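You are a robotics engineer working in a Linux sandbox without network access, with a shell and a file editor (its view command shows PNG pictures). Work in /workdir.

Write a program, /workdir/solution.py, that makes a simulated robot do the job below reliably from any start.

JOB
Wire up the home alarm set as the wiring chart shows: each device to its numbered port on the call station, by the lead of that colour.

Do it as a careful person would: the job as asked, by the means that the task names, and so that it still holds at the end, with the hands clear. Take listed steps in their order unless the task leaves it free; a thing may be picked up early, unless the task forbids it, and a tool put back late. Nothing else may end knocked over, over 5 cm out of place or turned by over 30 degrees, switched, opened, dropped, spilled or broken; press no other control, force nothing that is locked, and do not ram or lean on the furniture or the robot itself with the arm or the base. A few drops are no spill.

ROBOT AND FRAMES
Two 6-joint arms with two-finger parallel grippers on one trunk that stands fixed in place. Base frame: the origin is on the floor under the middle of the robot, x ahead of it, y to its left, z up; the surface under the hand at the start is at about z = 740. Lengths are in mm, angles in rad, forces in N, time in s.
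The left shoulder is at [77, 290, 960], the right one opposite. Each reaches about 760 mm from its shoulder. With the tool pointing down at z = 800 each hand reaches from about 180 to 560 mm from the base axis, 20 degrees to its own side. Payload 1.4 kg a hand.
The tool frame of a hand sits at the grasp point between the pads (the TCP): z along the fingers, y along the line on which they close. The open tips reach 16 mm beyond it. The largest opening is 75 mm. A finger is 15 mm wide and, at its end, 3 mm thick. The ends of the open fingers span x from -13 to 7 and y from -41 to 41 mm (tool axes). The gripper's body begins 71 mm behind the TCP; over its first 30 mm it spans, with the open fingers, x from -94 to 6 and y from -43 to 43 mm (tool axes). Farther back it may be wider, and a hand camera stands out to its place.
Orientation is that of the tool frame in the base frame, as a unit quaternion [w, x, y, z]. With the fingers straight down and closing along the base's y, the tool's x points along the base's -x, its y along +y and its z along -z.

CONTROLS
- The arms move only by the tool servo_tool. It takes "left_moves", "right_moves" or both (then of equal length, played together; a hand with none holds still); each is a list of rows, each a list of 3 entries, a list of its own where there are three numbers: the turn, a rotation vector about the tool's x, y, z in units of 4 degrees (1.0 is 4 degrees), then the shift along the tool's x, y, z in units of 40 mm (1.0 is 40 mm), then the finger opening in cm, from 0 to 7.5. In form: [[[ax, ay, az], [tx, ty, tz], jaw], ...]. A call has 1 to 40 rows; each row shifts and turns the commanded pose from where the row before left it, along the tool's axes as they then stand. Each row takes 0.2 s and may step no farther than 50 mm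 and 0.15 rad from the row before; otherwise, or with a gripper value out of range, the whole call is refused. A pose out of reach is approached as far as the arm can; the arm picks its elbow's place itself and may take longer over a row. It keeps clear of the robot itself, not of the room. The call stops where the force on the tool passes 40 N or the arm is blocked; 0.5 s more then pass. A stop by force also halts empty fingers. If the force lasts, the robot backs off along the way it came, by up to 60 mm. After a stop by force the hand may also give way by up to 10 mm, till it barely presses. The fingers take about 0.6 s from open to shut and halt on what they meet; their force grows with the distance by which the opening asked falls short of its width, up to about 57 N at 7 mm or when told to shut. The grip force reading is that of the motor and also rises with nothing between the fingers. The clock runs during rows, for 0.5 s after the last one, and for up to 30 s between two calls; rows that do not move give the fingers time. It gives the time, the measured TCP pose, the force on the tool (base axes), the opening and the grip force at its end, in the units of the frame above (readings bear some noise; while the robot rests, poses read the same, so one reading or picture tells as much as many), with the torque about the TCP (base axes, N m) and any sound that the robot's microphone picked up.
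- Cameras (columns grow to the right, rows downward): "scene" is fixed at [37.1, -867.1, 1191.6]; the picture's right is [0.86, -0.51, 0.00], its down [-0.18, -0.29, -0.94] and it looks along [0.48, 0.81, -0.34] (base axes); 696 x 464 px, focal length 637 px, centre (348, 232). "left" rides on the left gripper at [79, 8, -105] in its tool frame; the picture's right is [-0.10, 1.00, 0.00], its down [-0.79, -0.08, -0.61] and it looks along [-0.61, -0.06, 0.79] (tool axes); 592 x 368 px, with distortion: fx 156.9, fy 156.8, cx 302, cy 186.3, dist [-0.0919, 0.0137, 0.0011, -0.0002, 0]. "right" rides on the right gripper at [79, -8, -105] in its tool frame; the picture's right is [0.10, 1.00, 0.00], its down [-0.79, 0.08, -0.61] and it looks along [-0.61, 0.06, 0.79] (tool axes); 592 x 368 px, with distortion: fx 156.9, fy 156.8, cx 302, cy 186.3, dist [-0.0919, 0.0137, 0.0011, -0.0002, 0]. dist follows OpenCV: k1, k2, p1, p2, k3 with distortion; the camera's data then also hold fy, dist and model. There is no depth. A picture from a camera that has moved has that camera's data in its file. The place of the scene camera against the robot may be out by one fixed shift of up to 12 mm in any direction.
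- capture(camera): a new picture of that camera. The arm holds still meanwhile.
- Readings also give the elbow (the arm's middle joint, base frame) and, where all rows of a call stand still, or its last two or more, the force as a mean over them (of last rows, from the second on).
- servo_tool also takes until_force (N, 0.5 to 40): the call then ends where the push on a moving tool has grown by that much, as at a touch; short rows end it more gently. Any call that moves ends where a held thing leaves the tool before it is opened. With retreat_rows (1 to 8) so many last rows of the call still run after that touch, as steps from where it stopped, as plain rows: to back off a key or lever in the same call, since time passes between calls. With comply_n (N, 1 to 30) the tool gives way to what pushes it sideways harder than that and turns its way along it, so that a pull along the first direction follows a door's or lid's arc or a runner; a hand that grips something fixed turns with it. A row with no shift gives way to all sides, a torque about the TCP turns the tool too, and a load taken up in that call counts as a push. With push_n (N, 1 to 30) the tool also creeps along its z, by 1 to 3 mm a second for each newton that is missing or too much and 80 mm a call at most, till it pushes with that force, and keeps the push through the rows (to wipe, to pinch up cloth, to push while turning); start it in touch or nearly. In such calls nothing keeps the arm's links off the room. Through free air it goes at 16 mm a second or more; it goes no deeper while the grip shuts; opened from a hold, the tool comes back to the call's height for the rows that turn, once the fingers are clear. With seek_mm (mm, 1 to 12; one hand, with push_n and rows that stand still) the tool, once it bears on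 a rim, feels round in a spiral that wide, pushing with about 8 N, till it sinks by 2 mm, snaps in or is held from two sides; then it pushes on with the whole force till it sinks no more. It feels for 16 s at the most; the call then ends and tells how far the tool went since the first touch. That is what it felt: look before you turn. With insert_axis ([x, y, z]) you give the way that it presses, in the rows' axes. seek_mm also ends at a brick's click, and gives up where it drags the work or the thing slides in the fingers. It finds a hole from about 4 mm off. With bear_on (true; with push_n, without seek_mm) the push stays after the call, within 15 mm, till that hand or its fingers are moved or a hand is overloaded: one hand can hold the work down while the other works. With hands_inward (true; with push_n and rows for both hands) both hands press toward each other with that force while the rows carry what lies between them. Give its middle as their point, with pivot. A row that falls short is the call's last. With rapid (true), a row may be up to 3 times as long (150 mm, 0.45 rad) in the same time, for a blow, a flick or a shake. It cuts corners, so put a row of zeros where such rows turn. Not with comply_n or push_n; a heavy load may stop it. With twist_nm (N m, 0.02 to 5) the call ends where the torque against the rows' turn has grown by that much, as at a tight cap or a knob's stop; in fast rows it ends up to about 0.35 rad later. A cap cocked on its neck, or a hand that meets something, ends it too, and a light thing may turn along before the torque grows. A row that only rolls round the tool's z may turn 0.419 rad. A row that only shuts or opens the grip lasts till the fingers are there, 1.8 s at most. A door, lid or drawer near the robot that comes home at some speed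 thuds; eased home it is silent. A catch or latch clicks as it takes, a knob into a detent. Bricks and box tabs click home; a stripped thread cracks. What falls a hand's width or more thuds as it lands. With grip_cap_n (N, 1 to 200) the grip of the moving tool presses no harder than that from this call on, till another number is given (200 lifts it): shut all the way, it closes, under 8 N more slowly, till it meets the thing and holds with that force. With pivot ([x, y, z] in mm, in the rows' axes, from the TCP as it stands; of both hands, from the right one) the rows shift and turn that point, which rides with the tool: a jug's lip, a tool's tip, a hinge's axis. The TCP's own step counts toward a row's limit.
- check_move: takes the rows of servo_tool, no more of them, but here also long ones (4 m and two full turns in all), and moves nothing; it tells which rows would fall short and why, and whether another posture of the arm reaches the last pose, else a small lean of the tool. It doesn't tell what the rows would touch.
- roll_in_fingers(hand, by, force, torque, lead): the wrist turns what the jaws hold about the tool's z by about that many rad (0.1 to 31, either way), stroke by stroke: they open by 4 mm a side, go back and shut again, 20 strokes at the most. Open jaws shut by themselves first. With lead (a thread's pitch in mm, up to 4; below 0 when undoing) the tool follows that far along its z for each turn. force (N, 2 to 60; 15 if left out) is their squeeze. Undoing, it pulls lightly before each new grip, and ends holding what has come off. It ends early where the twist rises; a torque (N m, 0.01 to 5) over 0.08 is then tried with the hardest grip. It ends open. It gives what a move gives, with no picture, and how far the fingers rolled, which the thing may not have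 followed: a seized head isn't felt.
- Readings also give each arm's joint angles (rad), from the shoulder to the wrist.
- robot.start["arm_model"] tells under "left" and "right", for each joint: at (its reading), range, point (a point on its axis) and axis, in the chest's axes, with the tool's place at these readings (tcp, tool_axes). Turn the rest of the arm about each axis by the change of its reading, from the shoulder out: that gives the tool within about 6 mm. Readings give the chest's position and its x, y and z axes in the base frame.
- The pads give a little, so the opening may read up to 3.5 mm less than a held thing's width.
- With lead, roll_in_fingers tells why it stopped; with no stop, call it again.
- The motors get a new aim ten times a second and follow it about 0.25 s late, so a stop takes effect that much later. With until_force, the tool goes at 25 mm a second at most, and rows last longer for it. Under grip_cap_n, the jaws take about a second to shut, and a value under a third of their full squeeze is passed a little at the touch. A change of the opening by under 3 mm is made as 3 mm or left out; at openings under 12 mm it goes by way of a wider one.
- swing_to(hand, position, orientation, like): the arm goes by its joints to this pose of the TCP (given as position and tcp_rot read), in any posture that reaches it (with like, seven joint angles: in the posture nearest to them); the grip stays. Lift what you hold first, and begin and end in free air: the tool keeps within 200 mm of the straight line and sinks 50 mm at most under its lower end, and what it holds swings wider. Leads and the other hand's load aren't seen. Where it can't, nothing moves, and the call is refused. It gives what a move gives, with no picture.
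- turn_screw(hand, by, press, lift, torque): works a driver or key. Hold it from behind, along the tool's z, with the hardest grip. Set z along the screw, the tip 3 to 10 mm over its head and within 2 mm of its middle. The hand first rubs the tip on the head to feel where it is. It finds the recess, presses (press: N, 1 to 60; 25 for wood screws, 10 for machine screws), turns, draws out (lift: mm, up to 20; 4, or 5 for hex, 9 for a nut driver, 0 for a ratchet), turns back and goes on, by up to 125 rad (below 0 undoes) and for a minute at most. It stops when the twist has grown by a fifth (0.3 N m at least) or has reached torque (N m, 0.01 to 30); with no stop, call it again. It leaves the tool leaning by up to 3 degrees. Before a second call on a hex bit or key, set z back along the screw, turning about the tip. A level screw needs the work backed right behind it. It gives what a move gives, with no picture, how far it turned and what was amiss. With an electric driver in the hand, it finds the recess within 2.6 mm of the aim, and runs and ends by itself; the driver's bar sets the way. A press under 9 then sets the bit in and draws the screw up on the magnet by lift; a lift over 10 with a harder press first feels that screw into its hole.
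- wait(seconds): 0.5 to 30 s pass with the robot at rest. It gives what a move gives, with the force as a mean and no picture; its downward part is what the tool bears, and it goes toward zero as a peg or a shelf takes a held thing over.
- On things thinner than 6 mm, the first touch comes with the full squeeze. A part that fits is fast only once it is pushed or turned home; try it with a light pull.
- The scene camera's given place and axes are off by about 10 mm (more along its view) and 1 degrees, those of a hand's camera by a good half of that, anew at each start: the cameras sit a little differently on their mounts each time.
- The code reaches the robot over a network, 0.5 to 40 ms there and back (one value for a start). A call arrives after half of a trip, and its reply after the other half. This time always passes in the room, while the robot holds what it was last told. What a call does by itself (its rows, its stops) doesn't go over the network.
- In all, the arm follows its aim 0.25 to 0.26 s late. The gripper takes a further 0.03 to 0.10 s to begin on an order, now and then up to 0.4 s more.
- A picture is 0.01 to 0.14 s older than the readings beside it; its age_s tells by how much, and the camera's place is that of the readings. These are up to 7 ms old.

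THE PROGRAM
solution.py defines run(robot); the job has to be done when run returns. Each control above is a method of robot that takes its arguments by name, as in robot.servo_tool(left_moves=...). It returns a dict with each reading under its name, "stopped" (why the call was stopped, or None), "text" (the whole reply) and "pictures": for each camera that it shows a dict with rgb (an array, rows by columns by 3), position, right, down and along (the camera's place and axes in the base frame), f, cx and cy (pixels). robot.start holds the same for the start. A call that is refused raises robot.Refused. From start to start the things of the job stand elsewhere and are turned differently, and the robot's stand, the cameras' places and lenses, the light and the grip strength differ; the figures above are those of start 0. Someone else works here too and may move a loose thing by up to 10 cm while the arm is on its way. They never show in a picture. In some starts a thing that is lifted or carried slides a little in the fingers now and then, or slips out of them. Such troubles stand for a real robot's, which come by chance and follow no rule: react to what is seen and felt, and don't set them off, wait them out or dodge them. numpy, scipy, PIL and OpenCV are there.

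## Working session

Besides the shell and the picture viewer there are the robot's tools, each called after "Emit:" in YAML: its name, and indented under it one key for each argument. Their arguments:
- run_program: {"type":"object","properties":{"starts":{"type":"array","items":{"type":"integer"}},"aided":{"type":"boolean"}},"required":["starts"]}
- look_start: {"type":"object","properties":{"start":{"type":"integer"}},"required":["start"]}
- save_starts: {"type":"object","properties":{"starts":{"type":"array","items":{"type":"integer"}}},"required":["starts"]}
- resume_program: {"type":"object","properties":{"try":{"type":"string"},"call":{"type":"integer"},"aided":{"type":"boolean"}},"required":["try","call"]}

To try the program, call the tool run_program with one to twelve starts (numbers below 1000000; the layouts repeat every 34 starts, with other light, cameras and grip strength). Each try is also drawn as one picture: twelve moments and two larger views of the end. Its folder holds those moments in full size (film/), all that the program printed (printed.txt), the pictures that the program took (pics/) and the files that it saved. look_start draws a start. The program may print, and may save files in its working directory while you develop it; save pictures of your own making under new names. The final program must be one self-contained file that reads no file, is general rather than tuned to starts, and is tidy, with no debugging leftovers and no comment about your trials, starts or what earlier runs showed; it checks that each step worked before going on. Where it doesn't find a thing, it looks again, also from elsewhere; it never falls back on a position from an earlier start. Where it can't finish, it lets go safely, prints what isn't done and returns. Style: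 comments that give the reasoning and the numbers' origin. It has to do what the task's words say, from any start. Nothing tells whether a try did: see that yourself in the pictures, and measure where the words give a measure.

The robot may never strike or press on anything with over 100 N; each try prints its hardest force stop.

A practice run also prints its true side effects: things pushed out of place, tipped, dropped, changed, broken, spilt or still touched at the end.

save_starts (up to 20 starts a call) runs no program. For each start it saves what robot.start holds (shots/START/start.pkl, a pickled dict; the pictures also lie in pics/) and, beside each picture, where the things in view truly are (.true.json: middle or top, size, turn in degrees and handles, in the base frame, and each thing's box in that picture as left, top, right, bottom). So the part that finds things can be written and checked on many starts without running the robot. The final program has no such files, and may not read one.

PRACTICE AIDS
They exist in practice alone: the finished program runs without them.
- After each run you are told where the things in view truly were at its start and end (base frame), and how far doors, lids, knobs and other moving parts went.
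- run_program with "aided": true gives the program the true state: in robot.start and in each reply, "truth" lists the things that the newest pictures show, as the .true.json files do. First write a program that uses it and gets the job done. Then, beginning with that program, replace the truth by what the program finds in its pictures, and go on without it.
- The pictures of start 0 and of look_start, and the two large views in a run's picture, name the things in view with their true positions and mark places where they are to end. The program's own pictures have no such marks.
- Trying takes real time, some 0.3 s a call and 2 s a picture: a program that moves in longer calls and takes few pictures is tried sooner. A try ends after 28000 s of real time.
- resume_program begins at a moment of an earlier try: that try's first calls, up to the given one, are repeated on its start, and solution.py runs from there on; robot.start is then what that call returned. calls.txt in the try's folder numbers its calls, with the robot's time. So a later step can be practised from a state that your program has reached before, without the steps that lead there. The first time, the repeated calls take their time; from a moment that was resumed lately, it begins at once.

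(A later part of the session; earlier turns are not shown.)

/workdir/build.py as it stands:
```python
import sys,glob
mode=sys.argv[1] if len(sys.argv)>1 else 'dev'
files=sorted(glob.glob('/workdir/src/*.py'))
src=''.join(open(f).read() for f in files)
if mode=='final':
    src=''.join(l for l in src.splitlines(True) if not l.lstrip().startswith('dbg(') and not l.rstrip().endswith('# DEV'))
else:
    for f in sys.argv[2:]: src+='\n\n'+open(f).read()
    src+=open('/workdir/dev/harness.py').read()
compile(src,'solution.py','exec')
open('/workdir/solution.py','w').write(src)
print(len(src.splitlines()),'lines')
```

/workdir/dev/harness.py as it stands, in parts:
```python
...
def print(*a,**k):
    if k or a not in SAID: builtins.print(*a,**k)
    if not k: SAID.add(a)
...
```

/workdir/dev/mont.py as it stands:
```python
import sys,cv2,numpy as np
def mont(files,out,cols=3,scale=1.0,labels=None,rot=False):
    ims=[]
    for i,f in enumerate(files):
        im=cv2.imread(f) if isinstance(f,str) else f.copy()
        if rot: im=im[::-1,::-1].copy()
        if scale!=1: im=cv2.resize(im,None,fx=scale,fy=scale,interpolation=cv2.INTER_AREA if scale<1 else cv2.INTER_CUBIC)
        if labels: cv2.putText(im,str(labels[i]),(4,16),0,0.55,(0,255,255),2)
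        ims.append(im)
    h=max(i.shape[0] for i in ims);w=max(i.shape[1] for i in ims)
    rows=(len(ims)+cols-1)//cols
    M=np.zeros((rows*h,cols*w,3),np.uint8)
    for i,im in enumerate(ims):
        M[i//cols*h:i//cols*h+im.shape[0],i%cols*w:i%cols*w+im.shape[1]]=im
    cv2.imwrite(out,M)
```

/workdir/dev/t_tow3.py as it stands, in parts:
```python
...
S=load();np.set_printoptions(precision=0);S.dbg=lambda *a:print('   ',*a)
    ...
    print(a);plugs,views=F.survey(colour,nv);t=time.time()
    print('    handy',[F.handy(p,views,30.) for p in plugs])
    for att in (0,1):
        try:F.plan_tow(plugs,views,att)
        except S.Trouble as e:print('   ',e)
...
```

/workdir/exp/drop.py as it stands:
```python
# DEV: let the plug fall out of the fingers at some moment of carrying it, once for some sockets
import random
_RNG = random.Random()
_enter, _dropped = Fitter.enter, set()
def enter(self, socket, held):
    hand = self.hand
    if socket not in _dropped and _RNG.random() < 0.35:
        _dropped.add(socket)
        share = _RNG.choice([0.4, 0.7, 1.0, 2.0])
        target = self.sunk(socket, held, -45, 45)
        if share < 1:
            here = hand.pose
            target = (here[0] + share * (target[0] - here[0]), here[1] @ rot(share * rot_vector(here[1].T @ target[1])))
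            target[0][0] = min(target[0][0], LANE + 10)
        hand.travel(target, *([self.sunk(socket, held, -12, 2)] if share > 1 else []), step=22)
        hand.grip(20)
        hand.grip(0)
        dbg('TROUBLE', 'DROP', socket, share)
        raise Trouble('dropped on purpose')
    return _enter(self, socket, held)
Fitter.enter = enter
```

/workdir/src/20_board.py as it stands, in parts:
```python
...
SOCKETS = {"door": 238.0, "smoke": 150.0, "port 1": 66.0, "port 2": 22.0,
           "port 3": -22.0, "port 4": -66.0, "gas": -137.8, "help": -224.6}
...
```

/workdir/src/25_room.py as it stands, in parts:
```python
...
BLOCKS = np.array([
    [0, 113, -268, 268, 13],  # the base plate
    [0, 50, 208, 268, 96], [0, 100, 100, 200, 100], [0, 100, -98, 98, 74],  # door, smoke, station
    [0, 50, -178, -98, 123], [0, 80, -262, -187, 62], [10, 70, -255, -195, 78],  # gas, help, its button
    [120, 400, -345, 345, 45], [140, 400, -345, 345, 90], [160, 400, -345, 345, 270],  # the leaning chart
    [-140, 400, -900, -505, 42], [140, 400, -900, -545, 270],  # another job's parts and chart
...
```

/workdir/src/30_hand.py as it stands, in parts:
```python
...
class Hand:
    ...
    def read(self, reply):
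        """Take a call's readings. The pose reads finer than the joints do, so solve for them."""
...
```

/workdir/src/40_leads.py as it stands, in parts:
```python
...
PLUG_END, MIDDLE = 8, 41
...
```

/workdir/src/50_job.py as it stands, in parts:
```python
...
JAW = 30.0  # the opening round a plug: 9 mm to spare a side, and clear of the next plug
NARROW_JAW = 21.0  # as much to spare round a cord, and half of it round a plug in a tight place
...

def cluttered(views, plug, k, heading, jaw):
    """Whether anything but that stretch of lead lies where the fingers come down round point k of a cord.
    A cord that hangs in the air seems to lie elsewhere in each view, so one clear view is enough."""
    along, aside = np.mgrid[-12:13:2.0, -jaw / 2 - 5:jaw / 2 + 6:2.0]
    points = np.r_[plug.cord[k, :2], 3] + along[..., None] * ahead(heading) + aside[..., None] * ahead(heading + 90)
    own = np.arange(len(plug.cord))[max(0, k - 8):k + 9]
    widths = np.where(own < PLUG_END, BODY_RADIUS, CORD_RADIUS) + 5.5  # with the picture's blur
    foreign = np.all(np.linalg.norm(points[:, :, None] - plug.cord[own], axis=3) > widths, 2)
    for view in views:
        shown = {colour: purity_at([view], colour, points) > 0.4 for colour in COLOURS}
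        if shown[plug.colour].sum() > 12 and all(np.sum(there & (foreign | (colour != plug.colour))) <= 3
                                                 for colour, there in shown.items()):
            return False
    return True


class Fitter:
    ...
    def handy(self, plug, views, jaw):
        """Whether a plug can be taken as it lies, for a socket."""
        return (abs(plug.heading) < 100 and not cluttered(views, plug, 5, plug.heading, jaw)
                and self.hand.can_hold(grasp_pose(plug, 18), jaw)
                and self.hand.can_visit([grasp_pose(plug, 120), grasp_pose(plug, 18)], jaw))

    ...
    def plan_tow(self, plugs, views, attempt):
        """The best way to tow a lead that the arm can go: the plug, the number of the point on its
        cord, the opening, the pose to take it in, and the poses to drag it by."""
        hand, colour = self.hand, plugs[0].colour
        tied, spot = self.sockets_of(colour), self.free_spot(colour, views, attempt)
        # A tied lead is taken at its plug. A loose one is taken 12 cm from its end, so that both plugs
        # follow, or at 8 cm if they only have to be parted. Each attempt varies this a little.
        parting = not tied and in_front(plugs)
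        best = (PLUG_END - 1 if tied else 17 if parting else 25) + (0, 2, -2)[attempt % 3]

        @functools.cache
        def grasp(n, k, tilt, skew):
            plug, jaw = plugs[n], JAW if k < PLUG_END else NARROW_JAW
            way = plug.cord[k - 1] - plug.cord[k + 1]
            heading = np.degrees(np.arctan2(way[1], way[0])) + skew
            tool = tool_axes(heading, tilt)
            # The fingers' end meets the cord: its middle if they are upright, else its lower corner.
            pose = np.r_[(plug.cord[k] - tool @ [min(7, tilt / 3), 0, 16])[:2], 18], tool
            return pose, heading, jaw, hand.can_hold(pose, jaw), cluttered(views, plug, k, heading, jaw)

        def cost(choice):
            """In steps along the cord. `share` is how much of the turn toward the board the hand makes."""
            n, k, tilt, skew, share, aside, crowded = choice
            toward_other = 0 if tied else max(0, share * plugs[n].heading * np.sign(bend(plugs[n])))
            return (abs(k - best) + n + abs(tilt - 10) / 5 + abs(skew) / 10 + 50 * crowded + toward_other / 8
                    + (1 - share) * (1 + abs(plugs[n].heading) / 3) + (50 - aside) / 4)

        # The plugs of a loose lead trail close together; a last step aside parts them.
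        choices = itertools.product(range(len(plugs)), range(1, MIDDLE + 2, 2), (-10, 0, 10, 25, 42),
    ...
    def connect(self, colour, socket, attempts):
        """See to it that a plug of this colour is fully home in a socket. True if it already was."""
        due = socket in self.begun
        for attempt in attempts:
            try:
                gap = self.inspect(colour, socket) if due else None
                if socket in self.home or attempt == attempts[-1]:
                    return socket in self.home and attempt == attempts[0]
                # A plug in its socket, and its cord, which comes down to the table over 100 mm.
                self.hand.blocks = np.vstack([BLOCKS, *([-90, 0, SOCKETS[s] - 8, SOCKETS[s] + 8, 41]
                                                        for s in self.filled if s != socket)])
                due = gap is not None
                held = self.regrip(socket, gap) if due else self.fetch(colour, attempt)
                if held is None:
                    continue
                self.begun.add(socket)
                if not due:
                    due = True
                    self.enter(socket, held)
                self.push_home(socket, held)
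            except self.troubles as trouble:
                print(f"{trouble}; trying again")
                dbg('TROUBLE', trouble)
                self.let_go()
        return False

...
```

```bash
cd /workdir && cp -r src src_v7 && python - <<'E'
def sub(p,pairs):
    t=open(p).read()
    for a,b in pairs:
        assert t.count(a)==1,(p,a,t.count(a))
        t=t.replace(a,b)
    open(p,'w').write(t)
sub('src/50_job.py',[
('''def cluttered(views''','''def bold(attempt):
    """A cord that lies over another one stands off the table, where the fingers miss it. So every
    third attempt goes for the plug itself, even where that means brushing other cords aside."""
    return attempt % 3 == 2


def cluttered(views'''),
('''        best = (PLUG_END - 1 if tied else 17 if parting else 25) + (0, 2, -2)[attempt % 3]
''','''        best = (PLUG_END - 1 if tied else 17 if parting else 25) + (0, 2, -2)[attempt % 3]
        plug_only = bool(tied) and bold(attempt)
'''),
('''            plug, jaw = plugs[n], JAW if k < PLUG_END else NARROW_JAW
''','''            plug, jaw = plugs[n], JAW if k < PLUG_END and not plug_only else NARROW_JAW
'''),
('''                    + (1 - share) * (1 + abs(plugs[n].heading) / 3) + (50 - aside) / 4)
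''','''                    + (1 - share) * (1 + abs(plugs[n].heading) / 3) + (50 - aside) / 4
                    + 100 * (plug_only and k >= PLUG_END))
'''),
('''                # A plug in its socket, and its cord, which comes down to the table over 100 mm.
                self.hand.blocks = np.vstack([BLOCKS, *([-90, 0, SOCKETS[s] - 8, SOCKETS[s] + 8, 41]
''','''                # A plug stands 40 mm out of its socket, and its cord hangs in the air for 50 mm more.
                length = 40 if bold(attempt) else 90
                self.hand.blocks = np.vstack([BLOCKS, *([-length, 0, SOCKETS[s] - 8, SOCKETS[s] + 8, 41]
'''),
])
t=open('dev/t_tow3.py').read()
t=t.replace("    for att in (0,1):\n","    for att in (1,2):\n        H.blocks=np.vstack([S.BLOCKS,*([-40 if att==2 else -90,0,S.SOCKETS[x]-8,S.SOCKETS[x]+8,41] for x in filled)]);print('    handy',[[F.handy(p,views,j) for j in (30.,21.)] for p in plugs])\n").replace("    print('    handy',[F.handy(p,views,30.) for p in plugs])\n","")
open('dev/t_tow3.py','w').write(t)
E
python dev/t_tow3.py 30:64:475:3:7 32:70:334:1:7 32:78:159:3:3 32:78:408:2:7 32:86:152:1:3 32:87:163:2:3 32:89:176:2:3 32:91:386:3:7 2>&1 | cut -c1-160
```

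```text
30:64:475:3:7
    survey blue 3 [(array([-69., -58.]), 57, 0.94, 47)]
    handy [[False, False]]
    tow blue 0 25 25 -25 1 0 0 [-112. -159.   18.] [-127. -397.   23.]
    handy [[False, False]]
    tow blue 0 5 10 25 1 0 1 [-75. -66.  18.] [ -78. -384.   23.]
    0.9 s
32:70:334:1:7
    survey blue 1 [(array([-52., -28.]), 35, 0.95, 47)]
    handy [[False, False]]
    tow blue 0 25 10 0 1 0 0 [-135.  -99.   18.] [-130. -394.   23.]
    handy [[False, False]]
    tow blue 0 5 25 0 1 0 1 [-61. -34.  18.] [ -78. -385.   23.]
    0.5 s
32:78:159:3:3
    survey green 3 [(array([-56.,  34.]), -44, 0.83, 37)]
    handy [[np.False_, np.False_]]
    tow green 0 21 10 -25 1 0 0 [-100.  111.   18.] [-121.  432.   23.]
    handy [[np.False_, np.False_]]
    tow green 0 5 25 0 1 0 0 [-64.  42.  18.] [-78. 398.  23.]
    0.6 s
32:78:408:2:7
    survey blue 2 [(array([-51., -14.]), 77, 0.89, 47), (array([-108., -144.]), -96, 0.62, 41)]
    handy [[False, False]]
    tow blue 0 27 10 25 1 0 0 [-108. -110.   18.] [-137. -378.   23.]
    handy [[False, False]]
    tow blue 0 1 42 0 1 0 0 [-50. -10.  18.] [ -64. -385.   23.]
    0.6 s
32:86:152:1:3
    survey green 6 [(array([-49.,  27.]), -41, 0.42, 47)]
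    handy [[False, False]]
    tow green 0 37 10 0 1 0 0 [-151.  146.   18.] [-98. 375.  23.]
    handy [[False, False]]
    tow green 0 7 25 0 1 0 1 [-65.  40.  18.] [-88. 398.  23.]
    1.3 s
32:87:163:2:3
    survey green 2 [(array([-49.,  16.]), -78, 0.66, 47)]
    handy [[False, False]]
    tow green 0 29 10 0 1 0 1 [-105.  119.   18.] [-146.  373.   23.]
    handy [[False, False]]
    tow green 0 1 42 0 1 0 0 [-49.  12.  18.] [-64. 398.  23.]
    1.0 s
32:89:176:2:3
    survey green 2 [(array([-48.,  44.]), -32, 0.73, 47)]
    handy [[False, False]]
    tow green 0 19 25 0 1 0 0 [-121.   75.   18.] [-145.  424.   23.]
    handy [[False, False]]
    tow green 0 7 42 25 1 0 1 [-70.  56.  18.] [-93. 396.  23.]
    0.5 s
32:91:386:3:7
    survey blue 3 [(array([-76., -63.]), 46, 0.71, 47)]
    handy [[np.False_, np.False_]]
    tow blue 0 23 10 25 1 0 0 [-118. -150.   18.] [-119. -411.   23.]
    handy [[True, True]]
    tow blue 0 5 10 25 1 0 0 [-82. -70.  18.] [ -78. -384.   23.]
    0.7 s
```

```bash
cd /workdir && sed -e 's/if socket not in _dropped and _RNG.random() < 0.35:/if socket not in _dropped and socket in ("port 2", "port 3"):/' -e 's/_RNG.choice(\[0.4, 0.7, 1.0, 2.0\])/_RNG.choice([1.0, 2.0, 2.0])/' exp/drop.py > exp/drop2.py && python build.py dev exp/drop2.py
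```

```text
1330 lines
```

Emit:
run_program:
  starts: [78,87,64,86,89,70]
  aided: true

```text
start 78: the program ran to its end; ended at 739 s after 466 calls; force stops 0; side effects: none; picture: runs/035_start78/film.png
truly, at the start (base frame, mm): green lead middle [493.0, 485.0, 743.0]; green plug middle [598.0, 455.0, 746.0], turned -120.0 degrees; green plug middle [572.0, 410.0, 746.0], turned -120.0 degrees; red lead middle [369.0, 388.0, 743.0]; red plug middle [477.0, 403.0, 746.0], turned -96.0 degrees; red plug middle [472.0, 351.0, 746.0], turned -96.0 degrees; yellow lead middle [468.0, -312.0, 743.0]; yellow plug middle [558.0, -251.0, 746.0], turned -69.0 degrees; yellow plug middle [577.0, -300.0, 746.0], turned -69.0 degrees; blue lead middle [602.0, -297.0, 743.0]; blue plug middle [674.0, -217.0, 746.0], turned -90.0 degrees; blue plug middle [674.0, -269.0, 746.0], turned -90.0 degrees; medicine cup middle [370.0, -490.0, 760.0], turned -90.0 degrees; air filter middle [395.0, -590.0, 754.0], turned -90.0 degrees; mist baffle middle [475.0, -480.0, 754.0], turned -90.0 degrees
truly, at the end (base frame, mm): green lead middle [389.0, 178.0, 765.0]; green plug middle [463.0, 72.0, 774.0], turned -90.0 degrees; green plug middle [462.0, 288.0, 774.0], turned -89.0 degrees; red lead middle [377.0, 136.0, 759.0]; red plug middle [463.0, 200.0, 774.0], turned -90.0 degrees; red plug middle [463.0, 116.0, 774.0], turned -91.0 degrees; yellow lead middle [366.0, -54.0, 759.0]; yellow plug middle [463.0, -88.0, 774.0], turned -90.0 degrees; yellow plug middle [463.0, -16.0, 774.0], turned -90.0 degrees; blue lead middle [396.0, -72.0, 769.0]; blue plug middle [463.0, 28.0, 774.0], turned -90.0 degrees; blue plug middle [463.0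, -175.0, 774.0], turned -91.0 degrees; medicine cup middle [370.0, -490.0, 760.0], turned -90.0 degrees; mist baffle middle [475.0, -480.0, 754.0], turned -90.0 degrees; air filter middle [395.0, -590.0, 754.0], turned -90.0 degrees
dropped on purpose; trying again
the green cord is no longer where it was seen; trying again
All eight plugs are home.

start 87: the program ran to its end; ended at 1244 s after 820 calls; force stops 0; side effects: none; picture: runs/035_start87/film.png
truly, at the start (base frame, mm): green lead middle [581.0, 283.0, 743.0]; green plug middle [656.0, 309.0, 746.0], turned -51.0 degrees; green plug middle [689.0, 269.0, 746.0], turned -51.0 degrees; red lead middle [320.0, 243.0, 743.0]; red plug middle [426.0, 272.0, 746.0], turned -89.0 degrees; red plug middle [427.0, 220.0, 746.0], turned -89.0 degrees; yellow lead middle [271.0, -250.0, 741.0]; yellow plug middle [377.0, -273.0, 746.0], turned -115.0 degrees; yellow plug middle [355.0, -320.0, 746.0], turned -115.0 degrees; blue lead middle [611.0, -366.0, 743.0]; blue plug middle [713.0, -405.0, 746.0], turned -125.0 degrees; blue plug middle [684.0, -447.0, 746.0], turned -125.0 degrees; medicine cup middle [370.0, -540.0, 760.0], turned -90.0 degrees; air filter middle [395.0, -640.0, 754.0], turned -90.0 degrees; mist baffle middle [475.0, -530.0, 754.0], turned -90.0 degrees; chestnut bar middle [495.0, 680.0, 748.0], turned -2.0 degrees
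truly, at the end (base frame, mm): green lead middle [392.0, 137.0, 768.0]; green plug middle [463.0, 238.0, 774.0], turned 90.0 degrees; green plug middle [463.0, 22.0, 774.0], turned -90.0 degrees; red lead middle [380.0, 142.0, 759.0]; red plug middle [463.0, 66.0, 774.0], turned -91.0 degrees; red plug middle [463.0, 150.0, 774.0], turned -90.0 degrees; yellow lead middle [367.0, -94.0, 758.0]; yellow plug middle [463.0, -138.0, 774.0], turned -90.0 degrees; yellow plug middle [463.0, -66.0, 774.0], turned -90.0 degrees; blue lead middle [413.0, -111.0, 771.0]; blue plug middle [463.0, -22.0, 774.0], turned 91.0 degrees; blue plug middle [463.0, -225.0, 774.0], turned -91.0 degrees; medicine cup middle [370.0, -540.0, 760.0], turned -90.0 degrees; mist baffle middle [475.0, -530.0, 754.0], turned -90.0 degrees; air filter middle [395.0, -640.0, 754.0], turned -90.0 degrees; chestnut bar middle [495.0, 680.0, 748.0], turned -2.0 degrees
the green cord is no longer where it was seen; trying again
the left hand has no clear way to [-171.  285.   53.]; trying again
dropped on purpose; trying again
the plug does not go into the port 3 socket; trying again
the plug does not go into the port 2 socket; trying again
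All eight plugs are home.

start 64: the program ran to its end; ended at 1174 s after 762 calls; force stops 1, the hardest at 40 N; side effects: none; picture: runs/035_start64/film.png
truly, at the start (base frame, mm): green lead middle [526.0, 327.0, 743.0]; green plug middle [632.0, 351.0, 746.0], turned -91.0 degrees; green plug middle [631.0, 299.0, 746.0], turned -91.0 degrees; red lead middle [384.0, 319.0, 743.0]; red plug middle [483.0, 366.0, 746.0], turned -78.0 degrees; red plug middle [493.0, 315.0, 746.0], turned -78.0 degrees; yellow lead middle [292.0, -402.0, 742.0]; yellow plug middle [374.0, -331.0, 746.0], turned -63.0 degrees; yellow plug middle [397.0, -378.0, 746.0], turned -63.0 degrees; blue lead middle [455.0, -492.0, 743.0]; blue plug middle [541.0, -430.0, 746.0], turned -62.0 degrees; blue plug middle [565.0, -476.0, 746.0], turned -62.0 degrees
truly, at the end (base frame, mm): green lead middle [389.0, 129.0, 765.0]; green plug middle [463.0, 22.0, 774.0], turned -90.0 degrees; green plug middle [463.0, 238.0, 774.0], turned -90.0 degrees; red lead middle [377.0, 84.0, 758.0]; red plug middle [463.0, 150.0, 774.0], turned -90.0 degrees; red plug middle [463.0, 66.0, 774.0], turned -90.0 degrees; yellow lead middle [370.0, -96.0, 769.0]; yellow plug middle [463.0, -138.0, 774.0], turned -90.0 degrees; yellow plug middle [461.0, -66.0, 774.0], turned -89.0 degrees; blue lead middle [391.0, -311.0, 758.0]; blue plug middle [462.0, -226.0, 774.0], turned -88.0 degrees; blue plug middle [309.0, -261.0, 746.0], turned -154.0 degrees; medicine cup middle [370.0, -540.0, 760.0], turned -90.0 degrees; mist baffle middle [476.0, -532.0, 754.0], turned -90.0 degrees; air filter middle [395.0, -640.0, 754.0], turned -90.0 degrees; chestnut bar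 middle [495.0, 680.0, 748.0], turned -2.0 degrees
the left hand's fingers do not get down to the table; trying again
dropped on purpose; trying again
the green cord is no longer where it was seen; trying again
the right hand did not get to its place; trying again
the blue cord is no longer where it was seen; trying again
Not done: blue plug in port 3

start 86: the program ran to its end; ended at 757 s after 495 calls; force stops 0; side effects: none; picture: runs/035_start86/film.png
truly, at the start (base frame, mm): green lead middle [615.0, 342.0, 743.0]; green plug middle [722.0, 360.0, 746.0], turned -94.0 degrees; green plug middle [718.0, 308.0, 746.0], turned -94.0 degrees; red lead middle [366.0, 323.0, 743.0]; red plug middle [475.0, 320.0, 746.0], turned -105.0 degrees; red plug middle [462.0, 270.0, 746.0], turned -105.0 degrees; yellow lead middle [429.0, -374.0, 743.0]; yellow plug middle [538.0, -374.0, 746.0], turned -104.0 degrees; yellow plug middle [525.0, -425.0, 746.0], turned -104.0 degrees; blue lead middle [612.0, -530.0, 743.0]; blue plug middle [702.0, -469.0, 746.0], turned -70.0 degrees; blue plug middle [720.0, -518.0, 746.0], turned -70.0 degrees; medicine cup middle [370.0, -590.0, 760.0], turned -90.0 degrees; mist baffle middle [475.0, -580.0, 754.0], turned -90.0 degrees; air filter middle [395.0, -690.0, 754.0], turned -90.0 degrees
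truly, at the end (base frame, mm): green lead middle [386.0, 80.0, 767.0]; green plug middle [463.0, -28.0, 774.0], turned -90.0 degrees; green plug middle [463.0, 188.0, 774.0], turned -90.0 degrees; red lead middle [367.0, 59.0, 758.0]; red plug middle [463.0, 16.0, 774.0], turned -91.0 degrees; red plug middle [463.0, 100.0, 774.0], turned -90.0 degrees; yellow lead middle [368.0, -151.0, 756.0]; yellow plug middle [463.0, -188.0, 774.0], turned -90.0 degrees; yellow plug middle [463.0, -116.0, 774.0], turned -89.0 degrees; blue lead middle [382.0, -173.0, 768.0]; blue plug middle [463.0, -275.0, 774.0], turned -90.0 degrees; blue plug middle [463.0, -72.0, 774.0], turned -90.0 degrees; medicine cup middle [370.0, -590.0, 760.0], turned -90.0 degrees; mist baffle middle [475.0, -580.0, 754.0], turned -90.0 degrees; air filter middle [395.0, -690.0, 754.0], turned -90.0 degrees; chestnut bar middle [495.0, 630.0, 748.0], turned -2.0 degrees
dropped on purpose; trying again
the green cord is no longer where it was seen; trying again
the fingers missed the blue plug; trying again
All eight plugs are home.

start 89: the program ran to its end; ended at 647 s after 437 calls; force stops 0; side effects: none; picture: runs/035_start89/film.png
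truly, at the start (base frame, mm): green lead middle [609.0, 305.0, 743.0]; green plug middle [714.0, 321.0, 746.0], turned -91.0 degrees; green plug middle [713.0, 269.0, 746.0], turned -91.0 degrees; red lead middle [406.0, 391.0, 743.0]; red plug middle [511.0, 363.0, 746.0], turned -119.0 degrees; red plug middle [486.0, 317.0, 746.0], turned -119.0 degrees; yellow lead middle [297.0, -344.0, 742.0]; yellow plug middle [395.0, -296.0, 746.0], turned -78.0 degrees; yellow plug middle [406.0, -347.0, 746.0], turned -78.0 degrees; blue lead middle [452.0, -419.0, 743.0]; blue plug middle [552.0, -376.0, 746.0], turned -81.0 degrees; blue plug middle [561.0, -427.0, 746.0], turned -81.0 degrees; chestnut bar middle [495.0, 680.0, 748.0], turned -2.0 degrees
truly, at the end (base frame, mm): green lead middle [384.0, 129.0, 766.0]; green plug middle [463.0, 22.0, 774.0], turned -90.0 degrees; green plug middle [463.0, 238.0, 774.0], turned -90.0 degrees; red lead middle [368.0, 109.0, 757.0]; red plug middle [463.0, 66.0, 774.0], turned -91.0 degrees; red plug middle [463.0, 150.0, 774.0], turned -90.0 degrees; yellow lead middle [367.0, -103.0, 757.0]; yellow plug middle [463.0, -138.0, 774.0], turned -90.0 degrees; yellow plug middle [463.0, -66.0, 774.0], turned -89.0 degrees; blue lead middle [381.0, -123.0, 766.0]; blue plug middle [463.0, -225.0, 774.0], turned -90.0 degrees; blue plug middle [463.0, -22.0, 774.0], turned -90.0 degrees; medicine cup middle [370.0, -540.0, 760.0], turned -90.0 degrees; mist baffle middle [475.0, -530.0, 754.0], turned -90.0 degrees; air filter middle [395.0, -640.0, 754.0], turned -90.0 degrees; chestnut bar middle [495.0, 680.0, 748.0], turned -2.0 degrees
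dropped on purpose; trying again
the green cord is no longer where it was seen; trying again
the blue cord is no longer where it was seen; trying again
All eight plugs are home.

start 70: the program ran to its end; ended at 658 s after 438 calls; force stops 0; side effects: none; picture: runs/035_start70/film.png
truly, at the start (base frame, mm): green lead middle [514.0, 317.0, 743.0]; green plug middle [618.0, 349.0, 746.0], turned -86.0 degrees; green plug middle [621.0, 297.0, 746.0], turned -86.0 degrees; red lead middle [372.0, 275.0, 743.0]; red plug middle [472.0, 318.0, 746.0], turned -80.0 degrees; red plug middle [481.0, 267.0, 746.0], turned -80.0 degrees; yellow lead middle [392.0, -420.0, 743.0]; yellow plug middle [485.0, -364.0, 746.0], turned -73.0 degrees; yellow plug middle [500.0, -414.0, 746.0], turned -73.0 degrees; blue lead middle [546.0, -480.0, 743.0]; blue plug middle [654.0, -493.0, 746.0], turned -111.0 degrees; blue plug middle [635.0, -541.0, 746.0], turned -111.0 degrees; medicine cup middle [370.0, -590.0, 760.0], turned -90.0 degrees; mist baffle middle [475.0, -580.0, 754.0], turned -90.0 degrees; air filter middle [395.0, -690.0, 754.0], turned -90.0 degrees
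truly, at the end (base frame, mm): green lead middle [381.0, 77.0, 768.0]; green plug middle [463.0, -28.0, 774.0], turned -90.0 degrees; green plug middle [463.0, 188.0, 774.0], turned -90.0 degrees; red lead middle [368.0, 54.0, 758.0]; red plug middle [463.0, 16.0, 774.0], turned -91.0 degrees; red plug middle [463.0, 100.0, 774.0], turned -90.0 degrees; yellow lead middle [366.0, -153.0, 757.0]; yellow plug middle [463.0, -188.0, 774.0], turned -90.0 degrees; yellow plug middle [463.0, -116.0, 774.0], turned -90.0 degrees; blue lead middle [387.0, -170.0, 766.0]; blue plug middle [463.0, -275.0, 774.0], turned -90.0 degrees; blue plug middle [463.0, -72.0, 774.0], turned -91.0 degrees; medicine cup middle [370.0, -590.0, 760.0], turned -90.0 degrees; mist baffle middle [475.0, -580.0, 754.0], turned -90.0 degrees; air filter middle [395.0, -690.0, 754.0], turned -90.0 degrees; chestnut bar middle [495.0, 630.0, 748.0], turned -2.0 degrees
dropped on purpose; trying again
All eight plugs are home.
```

```bash
cd /workdir; python dev/sum.py 35 | cut -c1-1800; awk -F'[][]' '$2>=400' runs/035_start64/dbg.txt | grep -v "tip\|gap \|cord width\|down" | cut -c1-150 | head -90
```

```text
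64: 13:tow r 27:handy 1 30 S 55:tow r 66:<the left hand's fingers do not get down to the table> 71:tow r 82:<the left hand's fingers do not get down to the table> 89:tow r S 133:tow g S 187:<DROP port 2 1.0> 187:<dropped on purpose> 192:gap1.5/-0.0 194:gap-3.7/-0.01 200:tow g 202:<the green cord is no longer where it was seen> 211:tow g S S S 321:tow b 360:no 362:no 368:gap4.9/1.0 S 392:<DROP port 3 2.0> 392:<dropped on purpose> 397:gap1.4/-0.01 399:gap9.9/-0.0 401:tow b 410:stop(force) 410:<the right hand did not get to its place> 417:tow b 419:<the blue cord is no longer where it was seen> 426:tow b 428:<the blue cord is no longer where it was seen> 437:tow b 448:tow b 461:tow b 484:gap3.0/0.01 486:gap3.0/-0.01 496:tow b 511:tow b 528:tow b 545:tow b 562:tow b 579:tow b 596:tow b 619:gap3.0/0.01 621:gap3.0/-0.0 633:tow b 650:tow b 667:tow b 684:tow b 701:tow b 718:tow b 743:tow b 758:stop(! servo_tool stopped in row 13 (right hand): the held thing left the tool; the commanded p) 758:<the right hand did not get to its place> (762 calls)
70: 13:handy 0 21 S 41:tow r S 85:tow g S 139:<DROP port 2 1.0> 139:<dropped on purpose> 144:gap-10.1/0.0 146:gap3.0/-0.0 148:tow g 189:MISS 197:MISS S S S 284:tow b S 337:<DROP port 3 2.0> 337:<dropped on purpose> 342:gap2.6/0.0 344:gap6.4/0.0 346:tow b 376:tow b S 431:gap3.5/0.92 (438 calls)
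78: 13:handy 1 30 S 41:tow r S 85:tow g 119:no 121:no 127:gap4.8/0.84 S 151:<DROP port 2 1.0> 151:<dropped on purpose> 156:gap-3.4/-0.01 158:gap2.9/-0.0 164:tow g 166:<the green cord is no longer where it was seen> 173:tow g 212:MISS 223:no 225:no 231:gap5.8/0.72 S 252:tow y S S 326:tow b S 367:tow b 393:<DROP port 3 2.0> 393:<dropped on purpose> 398:gap2.6/-0.0 400:gap11.1/0.0 404:tow b S (466 calls)
86: S S 75:tow g S 128:<DROP port 2 2.0> 128:<dropped on purpose> 133:gap0.4/-0.01 135:gap3.0/-0.0 147:tow g 149:<the green cord is no longer where it was seen> 164:tow g 201:MISS S 230:tow y S S 302:tow b S 358:<DROP port 3 1.0> 358:<dropped on purpose> 363:gap0.2/-0.0 365:gap3.0/0.0 371:tow b 406:<the fingers missed the blue plug> 413:tow b 458:no 460:no 466:gap5.8/0.97 S (495 calls)
87: S S 69:tow g 71:<the green cord is no longer where it was seen> 78:tow g 80:<the green cord is no longer where it was seen> 87:tow g 94:<the left hand has no clear way to [-171.  285.   53.]> 101:tow g 119:handy 1 30 S 145:gap1.1/0.59 147:tow g 164:tow g 175:stop(! servo_tool stopped in row 4 (left hand): the held thing left the tool; the commanded pos) 183:tow g 202:tow g 213:tow g 224:tow g 250:tow g S S 331:tow b 346:handy 1 21 367:no 369:no 375:gap5.3/0.98 S 399:<DROP port 3 2.0> 399:<dropped on purpose> 404:gap-12.4/0.03 406:gap3.2/-0.02 410:tow b 427:tow b 463:MISS 471:MISS 483:MISS 484:<the plug does not go into the port 3 socket> 492:gap-0.2/-0.02 494:gap2.6/0.0 S 561:<DROP port 2 2.0> 561:<dropped on purpose> 566:gap-11.1/0.02 568:gap1.9/-0.0 578:tow g 595:tow g 612:tow g 660:MISS 668:MISS 680:MISS 681:<the plug does not go into the port 2 socket> 689:gap0.1/-0.06 691:gap3.0/-0.0 723:MISS 731:MISS 741:MISS 742:<the plug does not go into the port 2 socket> 750:gap-0.2/-0.07 752:gap1.3/-0.01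 S (820 calls)
89: 13:tow r S S 91:tow g S 150:<DROP port 2 2.0> 150:<dropped on purpose> 155:gap3.0/-0.01 157:gap2.8/0.0 161:tow g 163:<the green cord is no longer where it was seen> 170:tow g S S S 291:tow b S 345:<DROP port 3 2.0> 345:<dropped on purpose> 350:gap-14.5/0.0 352:gap-5.3/-0.01 358:tow b 360:<the blue cord is no longer where it was seen> 369:tow b S (437 calls)
ctl mean [-0.3  0.  -0. ] sd [1.1 1.1 1.1] max [3.8 3.8 3.8]
down mean [ 0.5 -0.4  4.6] sd [1.7 1.3 4.3] bad 29 of 128
[401] survey blue 1 [(array([-54., -28.]), 39, 0.98, 35)]
[401] tow blue 0 25 10 0 1 0 1 [-118.6 -113.9   18. ] [-122.2 -400.    23. ]
[403] cord 1.02 [ 5.6 -4.3  0. ]
[410]   ! servo_tool stopped in row 21 (right hand): the force on the tool passed its limit at 40 N (the readings are from after the stop); the comman
[410] TROUBLE the right hand did not get to its place
[417] survey blue 2 [(array([-26.,   1.]), 32, 1.01, 47), (array([-15., -19.]), 46, 0.96, 47)]
[417] tow blue 0 13 10 25 1 0 0 [-64.3 -28.7  18. ] [-116.3 -388.9   23. ]
[419] cord 0.19 [-5.6  0.2  0. ]
[419] TROUBLE the blue cord is no longer where it was seen
[426] survey blue 2 [(array([-25.,   2.]), 29, 1.01, 47), (array([-15., -18.]), 45, 0.96, 47)]
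[426] tow blue 0 11 25 25 1 0 0 [-57.4 -20.5  18. ] [-107.5 -408.5   23. ]
[428] cord 0.01 [-3.2  0.5  0. ]
[428] TROUBLE the blue cord is no longer where it was seen
[437] survey blue 3 [(array([-25.,  -0.]), 31, 1.01, 47), (array([-16., -19.]), 46, 0.96, 47), (array([-12., -42.]), 55, 0.85, 47)]
[437] tow blue 0 13 10 25 1 0 0 [-64.2 -29.1  18. ] [-116.  -449.3   23. ]
[439] cord 0.06 [-11.4  -0.6   0. ]
[439] TROUBLE the blue cord is no longer where it was seen
[448] survey blue 3 [(array([-25.,   1.]), 31, 1.0, 47), (array([-15., -18.]), 46, 0.97, 47), (array([-13., -43.]), 55, 0.72, 47)]
[448] tow blue 0 13 10 25 1 0 0 [-63.6 -29.2  18. ] [-116.3 -390.4   23. ]
[450] cord 0.11 [-9.3  0.5  0. ]
[450] TROUBLE the blue cord is no longer where it was seen
[461] survey blue 4 [(array([-26.,   1.]), 31, 1.0, 47), (array([-16., -18.]), 45, 0.93, 47), (array([-13., -42.]), 55, 0.71, 47)]
[461] tow blue 0 13 10 25 1 0 0 [-64.2 -28.3  18. ] [-116.1 -410.    23. ]
[463] cord 0.11 [-8.6 -0.4  0. ]
[463] TROUBLE the blue cord is no longer where it was seen
[496] survey blue 5 [(array([-26.,  -0.]), 33, 0.99, 47), (array([-15., -18.]), 46, 0.98, 47), (array([-13., -43.]), 55, 0.79, 47)]
[496] tow blue 0 7 42 0 1 0 1 [-47.8 -14.1  18. ] [ -93.5 -384.6   23. ]
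[498] cord 0.04 [-0.9  1.4  0. ]
[498] TROUBLE the blue cord is no longer where it was seen
[511] survey blue 5 [(array([-23.,   3.]), 28, 1.01, 47), (array([-15., -18.]), 46, 0.96, 47), (array([-12., -42.]), 53, 0.86, 47)]
[511] tow blue 0 13 10 25 1 0 0 [-62.6 -25.7  18. ] [-116.2 -411.6   23. ]
[513] cord 0.13 [-7.3  0.2  0. ]
[513] TROUBLE the blue cord is no longer where it was seen
[528] survey blue 6 [(array([-26.,   1.]), 32, 1.0, 47), (array([-15., -17.]), 45, 0.96, 47), (array([-13., -42.]), 55, 0.75, 47)]
[528] tow blue 0 13 10 25 1 0 0 [-64.  -28.3  18. ] [-116.  -449.3   23. ]
[530] cord 0.12 [-8.3 -0.1  0. ]
[530] TROUBLE the blue cord is no longer where it was seen
[545] survey blue 6 [(array([-26.,   0.]), 31, 1.01, 47), (array([-15., -18.]), 46, 0.96, 47), (array([-12., -42.]), 52, 0.8, 47)]
[545] tow blue 0 13 10 25 1 0 0 [-63.3 -29.9  18. ] [-116.1 -390.9   23. ]
[547] cord 0.14 [-5.3  0.5  0. ]
[547] TROUBLE the blue cord is no longer where it was seen
[562] survey blue 6 [(array([-25.,   2.]), 30, 1.0, 47), (array([-15., -17.]), 45, 0.96, 47), (array([-13., -42.]), 55, 0.75, 47)]
[562] tow blue 0 13 10 25 1 0 0 [-63.5 -27.4  18. ] [-116.3 -410.3   23. ]
[564] cord 0.12 [-3.1  0.2  0. ]
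[564] TROUBLE the blue cord is no longer where it was seen
[579] survey blue 6 [(array([-26.,   1.]), 32, 0.99, 47), (array([-15., -18.]), 46, 0.96, 47), (array([-12., -42.]), 55, 0.7, 47)]
[579] tow blue 0 13 10 25 1 0 0 [-64.2 -28.2  18. ] [-116.3 -448.9   23. ]
[581] cord 0.14 [-6.2  0.2  0. ]
[581] TROUBLE the blue cord is no longer where it was seen
[596] survey blue 6 [(array([-25.,   2.]), 30, 1.01, 47), (array([-16., -18.]), 46, 0.95, 47), (array([-12., -42.]), 55, 0.74, 47)]
[596] tow blue 0 13 10 25 1 0 0 [-63.8 -26.9  18. ] [-116.1 -390.7   23. ]
[598] cord 0.12 [-7.6 -0.2  0. ]
[598] TROUBLE the blue cord is no longer where it was seen
[633] survey blue 6 [(array([-26.,   1.]), 31, 1.01, 47), (array([-15., -18.]), 46, 0.94, 47), (array([-13., -42.]), 55, 0.74, 47)]
[633] tow blue 0 13 10 25 1 0 0 [-64.3 -28.3  18. ] [-116.1 -450.    23. ]
[635] cord 0.12 [-9.2  0.   0. ]
[635] TROUBLE the blue cord is no longer where it was seen
[650] survey blue 6 [(array([-25.,   1.]), 31, 1.0, 47), (array([-15., -18.]), 46, 0.95, 47), (array([-13., -43.]), 55, 0.7, 47)]
[650] tow blue 0 13 10 25 1 0 0 [-63.9 -29.1  18. ] [-116.3 -390.3   23. ]
[652] cord 0.12 [-8.2  0.4  0. ]
[652] TROUBLE the blue cord is no longer where it was seen
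[667] survey blue 6 [(array([-25.,   1.]), 31, 1.0, 47), (array([-16., -18.]), 45, 0.95, 47), (array([-12., -41.]), 53, 0.81, 47)]
[667] tow blue 0 13 10 25 1 0 0 [-63.6 -28.   18. ] [-116.1 -410.    23. ]
[669] cord 0.16 [-7.5  0.   0. ]
[669] TROUBLE the blue cord is no longer where it was seen
[684] survey blue 6 [(array([-26.,   0.]), 31, 0.99, 47), (array([-15., -18.]), 46, 0.97, 47), (array([-12., -42.]), 54, 0.81, 47)]
[684] tow blue 0 13 10 25 1 0 0 [-64.3 -28.3  18. ] [-116.  -449.3   23. ]
[686] cord 0.14 [-5.5 -0.   0. ]
[686] TROUBLE the blue cord is no longer where it was seen
[701] survey blue 6 [(array([-25.,   1.]), 32, 1.0, 47), (array([-15., -18.]), 46, 0.96, 47), (array([-12., -42.]), 54, 0.79, 47)]
[701] tow blue 0 13 10 25 1 0 0 [-63.5 -28.4  18. ] [-115.7 -389.1   23. ]
[703] cord 0.11 [-10.4  -0.5   0. ]
[703] TROUBLE the blue cord is no longer where it was seen
[718] survey blue 6 [(array([-15., -18.]), 46, 0.98, 47), (array([-26.,   0.]), 33, 0.98, 47), (array([-13., -43.]), 55, 0.74, 47)]
[718] tow blue 0 37 10 -25 1 0 0 [-129.  -135.8   18. ] [-121.7 -341.6   23. ]
[720] cord 0.85 [-0.3 -2.4  0. ]
[743] survey blue 6 [(array([-131., -299.]), -107, 0.93, 47), (array([ -39., -192.]), 19, 0.9, 41)]
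[743] tow blue 0 9 10 25 1 0 0 [-121.6 -271.6   18. ] [ -97.4 -443.3   23. ]
[745] cord 1.01 [-2.8  0.3  0. ]
[758]   ! servo_tool stopped in row 13 (right hand): the held thing left the tool; the commanded pose is now the measured one | stops so far: 1, the h
[758] TROUBLE the right hand did not get to its place
[762] cpu 107
```

```bash
cd /workdir && awk -F'[][]' '$2>=66 && $2<=262' runs/035_start87/dbg.txt | grep -v "tip\|gap " | cut -c1-170; python dev/m.py 3 h 35:87 69 71 80 89 101 110 119 147 156 164 183 202
```

```text
[69] survey green 2 [(array([180., 305.]), 37, 0.81, 47)]
[69] tow green 0 35 0 155 1 50 0 [ 38.1 294.9  18. ] [-187.5  268.5   23. ]
[71] cord 0.01 [ 0.1 -0.   0. ]
[71] TROUBLE the green cord is no longer where it was seen
[78] survey green 2 [(array([180., 306.]), 38, 0.79, 47)]
[78] tow green 0 35 0 155 1 50 0 [ 37.6 295.3  18. ] [-186.4  289.3   23. ]
[80] cord 0.01 [-1.7  0.2  0. ]
[80] TROUBLE the green cord is no longer where it was seen
[87] survey green 2 [(array([181., 306.]), 38, 0.82, 47)]
[87] tow green 0 37 42 0 0.5 50 0 [ 39.1 307.7  18. ] [-190.8  234.9   23. ]
[89] cord 0.94 [-1.8  0.2  0. ]
[92] down [-0.4 -0.6  3.2] [-0.6  1.8  5.6]
[93] cord width 0.0
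[94] TROUBLE the left hand has no clear way to [-171.  285.   53.]
[101] survey green 2 [(array([187., 309.]), 36, 0.8, 47)]
[101] tow green 0 29 25 0 1 50 0 [ 77.8 324.5  18. ] [-146.9  391.    23. ]
[103] cord 1.01 [-0.1 -0.3  0. ]
[106] down [-3.2 -1.8  4.6] [-2.1  0.7  5.7]
[108] cord width 1.7
[119] survey green 3 [(array([ 34., 290.]), -55, 1.0, 47), (array([-60., 314.]), -84, 0.97, 47)]
[119] handy 1 30.0
[121] hover 0 [(array([-3.3,  1.7]), -3, 0.75)]
[124] down [-0.9  0.8  1.6] [-5.2 -3.5  3.8]
[127] held [ 13.1   0.  -10.8] -0.32 10.6
[136] AIMED door [-5.3  0.6  1.1]
[138] pushed 9 9 [6.9 0.3 0.2] [-4.3 -0.4  1.5] True
[139] caught [6.9 0.3 0.2] [-0.4  1.   0.1]
[140]   ! servo_tool None | heard: snap
[140] pushed 26 23.5 [12.2 -1.5  2.3] [-4.8  1.   2. ] True
[147] survey green 1 [(array([ 38., 289.]), -6, 0.9, 47)]
[147] tow green 0 39 10 25 1 0 0 [-81.5 186.1  18. ] [-151.3  293.8   23. ]
[149] cord 0.49 [-10.1   1.4   0. ]
[152] down [2.3 0.1 7. ] [-0.5  0.4  8.7]
[155] down [0.7 1.  6.8] [-6.6  1.7  8. ]
[157] cord width 0.0
[164] survey green 1 [(array([ 44., 291.]), -3, 0.83, 47)]
[164] tow green 0 39 10 25 1 0 0 [-81.7 190.7  18. ] [-144.5  309.6   23. ]
[166] cord 0.57 [-9.   1.1  0. ]
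[169] down [3.2 0.8 6.7] [-0.2  0.1  7.2]
[172] down [1.7 0.2 6.2] [-1.5 -0.5  8.4]
[174] cord width 1.9
[175]   ! servo_tool stopped in row 4 (left hand): the held thing left the tool; the commanded pose is now the measured one | 
[183] survey green 2 [(array([ 43., 290.]), -1, 0.94, 47)]
[183] tow green 0 39 10 25 1 0 0 [-84.2 189.9  18. ] [-154.2  285.3   23. ]
[185] cord 0.48 [-2.2  1.   0. ]
[188] down [ 1.6 -1.4  6.5] [-0.3  1.4  7.4]
[191] down [ 2.5 -1.5  5.9] [0.8 1.4 7.1]
[193] cord width 3.6
[202] survey green 2 [(array([-11., 278.]), 11, 0.93, 46)]
[202] tow green 0 33 0 0 1 0 0 [-98.9 173.8  18. ] [-161.4  325.7   23. ]
[204] cord 0.02 [1.9 0.1 0. ]
[204] TROUBLE the green cord is no longer where it was seen
[213] survey green 3 [(array([-10., 278.]), 13, 0.98, 45), (array([-78., 232.]), -134, 0.71, 25)]
[213] tow green 0 31 10 0 1 0 0 [-98.9 183.6  18. ] [-154.5  350.7   23. ]
[215] cord 0.01 [0.1 0.  0. ]
[215] TROUBLE the green cord is no longer where it was seen
[224] survey green 3 [(array([-10., 278.]), 13, 0.95, 45), (array([-77., 233.]), -135, 0.61, 47)]
[224] tow green 0 23 25 -25 1 0 0 [-74.1 210.7  18. ] [-145.5  346.9   23. ]
[226] cord 0.89 [-0.4  8.5  0. ]
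[229] down [ 4.8 -1.6  4.4] [-0.9 -0.4  4.9]
[232] down [ 5.4 -2.4  4.4] [-2.2  0.3  5. ]
[235] down [ 2.9 -3.1  4. ] [-0.7 -0.1  6.2]
[237] cord width 0.0
[250] survey green 4 [(array([-14., 278.]), 1, 0.94, 47), (array([-88., 216.]), -142, 0.61, 47)]
[250] tow green 0 11 -10 25 1 0 0 [-52.1 270.5  18. ] [-106.6  411.2   23. ]
[252] cord 0.93 [-5.7  2.4  0. ]
[255] down [ 0.3 -0.8  4.3] [-0.3  0.8  4.3]
[257] cord width 1.9
```

View /workdir/view/m.png

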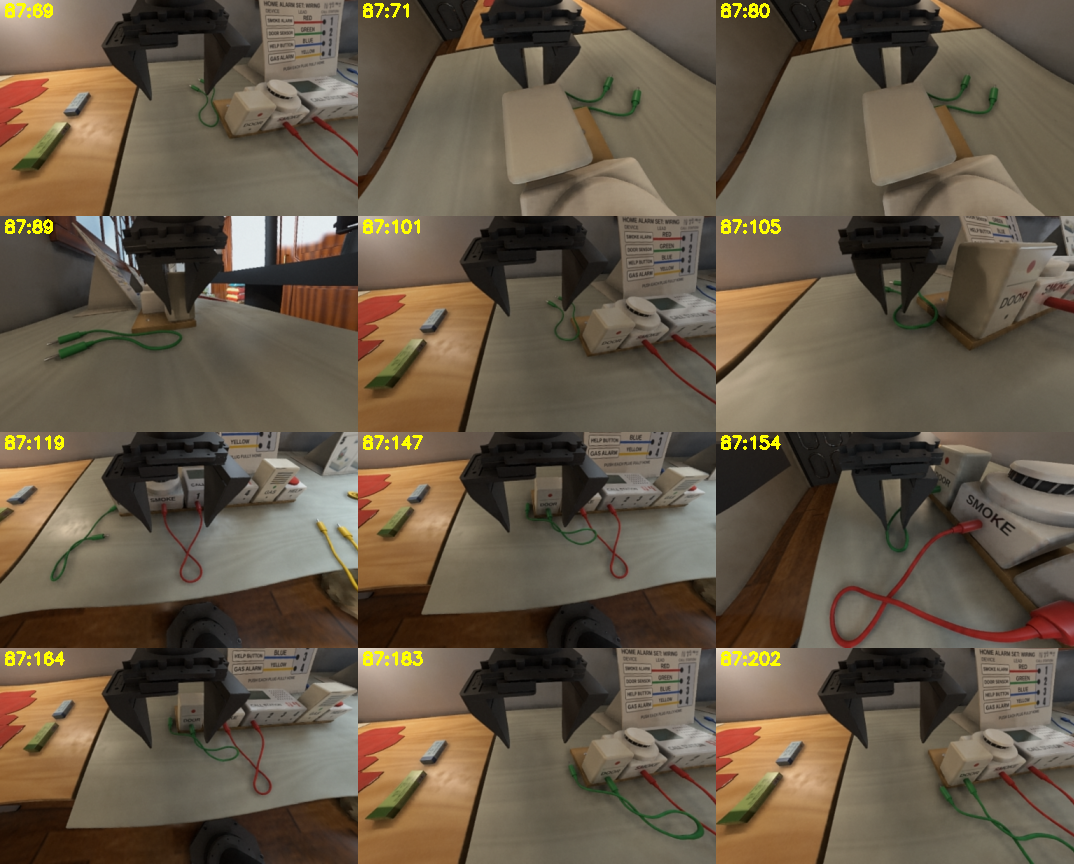

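```bash
cd /workdir && awk -F'[][]' '$2>=10 && $2<=104' runs/035_start64/dbg.txt | grep -v "tip\|gap " | cut -c1-170; python dev/m.py 3 h 35:64 11 27 55 59 71 89 401 403 405 417 419 437
```

```text
[13] survey red 2 [(array([ 16., 315.]), 12, 0.99, 47), (array([  5., 366.]), 12, 0.98, 47)]
[13] tow red 1 17 10 0 1 50 0 [-62.7 352.3  18. ] [-137.4  402.3   23. ]
[15] cord 1.01 [-0.  0.  0.]
[18] down [ 0.2 -2.   3.8] [-0.6  0.   6.6]
[20] cord width 2.6
[27] survey red 1 [(array([-56., 398.]), 25, 0.97, 47), (array([  8., 317.]), 11, 0.89, 47)]
[27] handy 1 30.0
[29] hover 4 [(array([0.6, 0.4]), -1, 0.92)]
[32] down [-0.1 -0.4  2.6] [-6.2 -0.9  7.1]
[35] held [ 12.8   0.  -11.5] -0.22 10.4
[44] AIMED smoke [-4.3  0.5  1.2]
[46] pushed 9 9 [7.7 0.9 0.8] [-6.1  0.   2.8] False
[47] caught [7.7 0.9 0.8] [0.2 0.9 0.7]
[48]   ! servo_tool None | heard: snap
[48] pushed 26 25.69 [13.3 -1.   1.9] [-3.1  1.5  0.8] True
[55] survey red 1 [(array([  4., 311.]), 35, 0.99, 47)]
[55] tow red 0 11 10 0 1 0 0 [-26.7 286.7  18. ] [-107.3  327.9   23. ]
[57] cord 0.98 [-0.8  1.2  0. ]
[60] down [-0.1 -2.1 22.5] [-4.2  0.1 18.3]
[63] down [-0.2 -2.3 22.5] [-4.8  0.6 19.1]
[66] down [-0.5 -2.9 22.1] [-7.7  1.2 19.3]
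[66] TROUBLE the left hand's fingers do not get down to the table
[71] survey red 1 [(array([  5., 311.]), 36, 0.97, 47)]
[71] tow red 0 11 10 0 1 0 0 [-26.7 286.5  18. ] [-107.4  368.9   23. ]
[73] cord 1.01 [-1.1  1.6  0. ]
[76] down [ 1.1 -2.7 22.7] [-4.  -0.6 19.1]
[79] down [ 0.8 -2.7 22.3] [-6.4  0.4 20.4]
[82] down [ 1.3 -2.6 22.2] [-5.3  0.7 20.7]
[82] TROUBLE the left hand's fingers do not get down to the table
[89] survey red 2 [(array([  6., 312.]), 36, 1.0, 47)]
[89] tow red 0 1 0 25 1 0 0 [ 13.6 317.6  18. ] [-58. 310.  23.]
[91] cord 1.0 [-0.5  0.3  0. ]
[94] down [0.8 2.  3.3] [0.1 1.4 5.9]
[96] cord width 10.7
```

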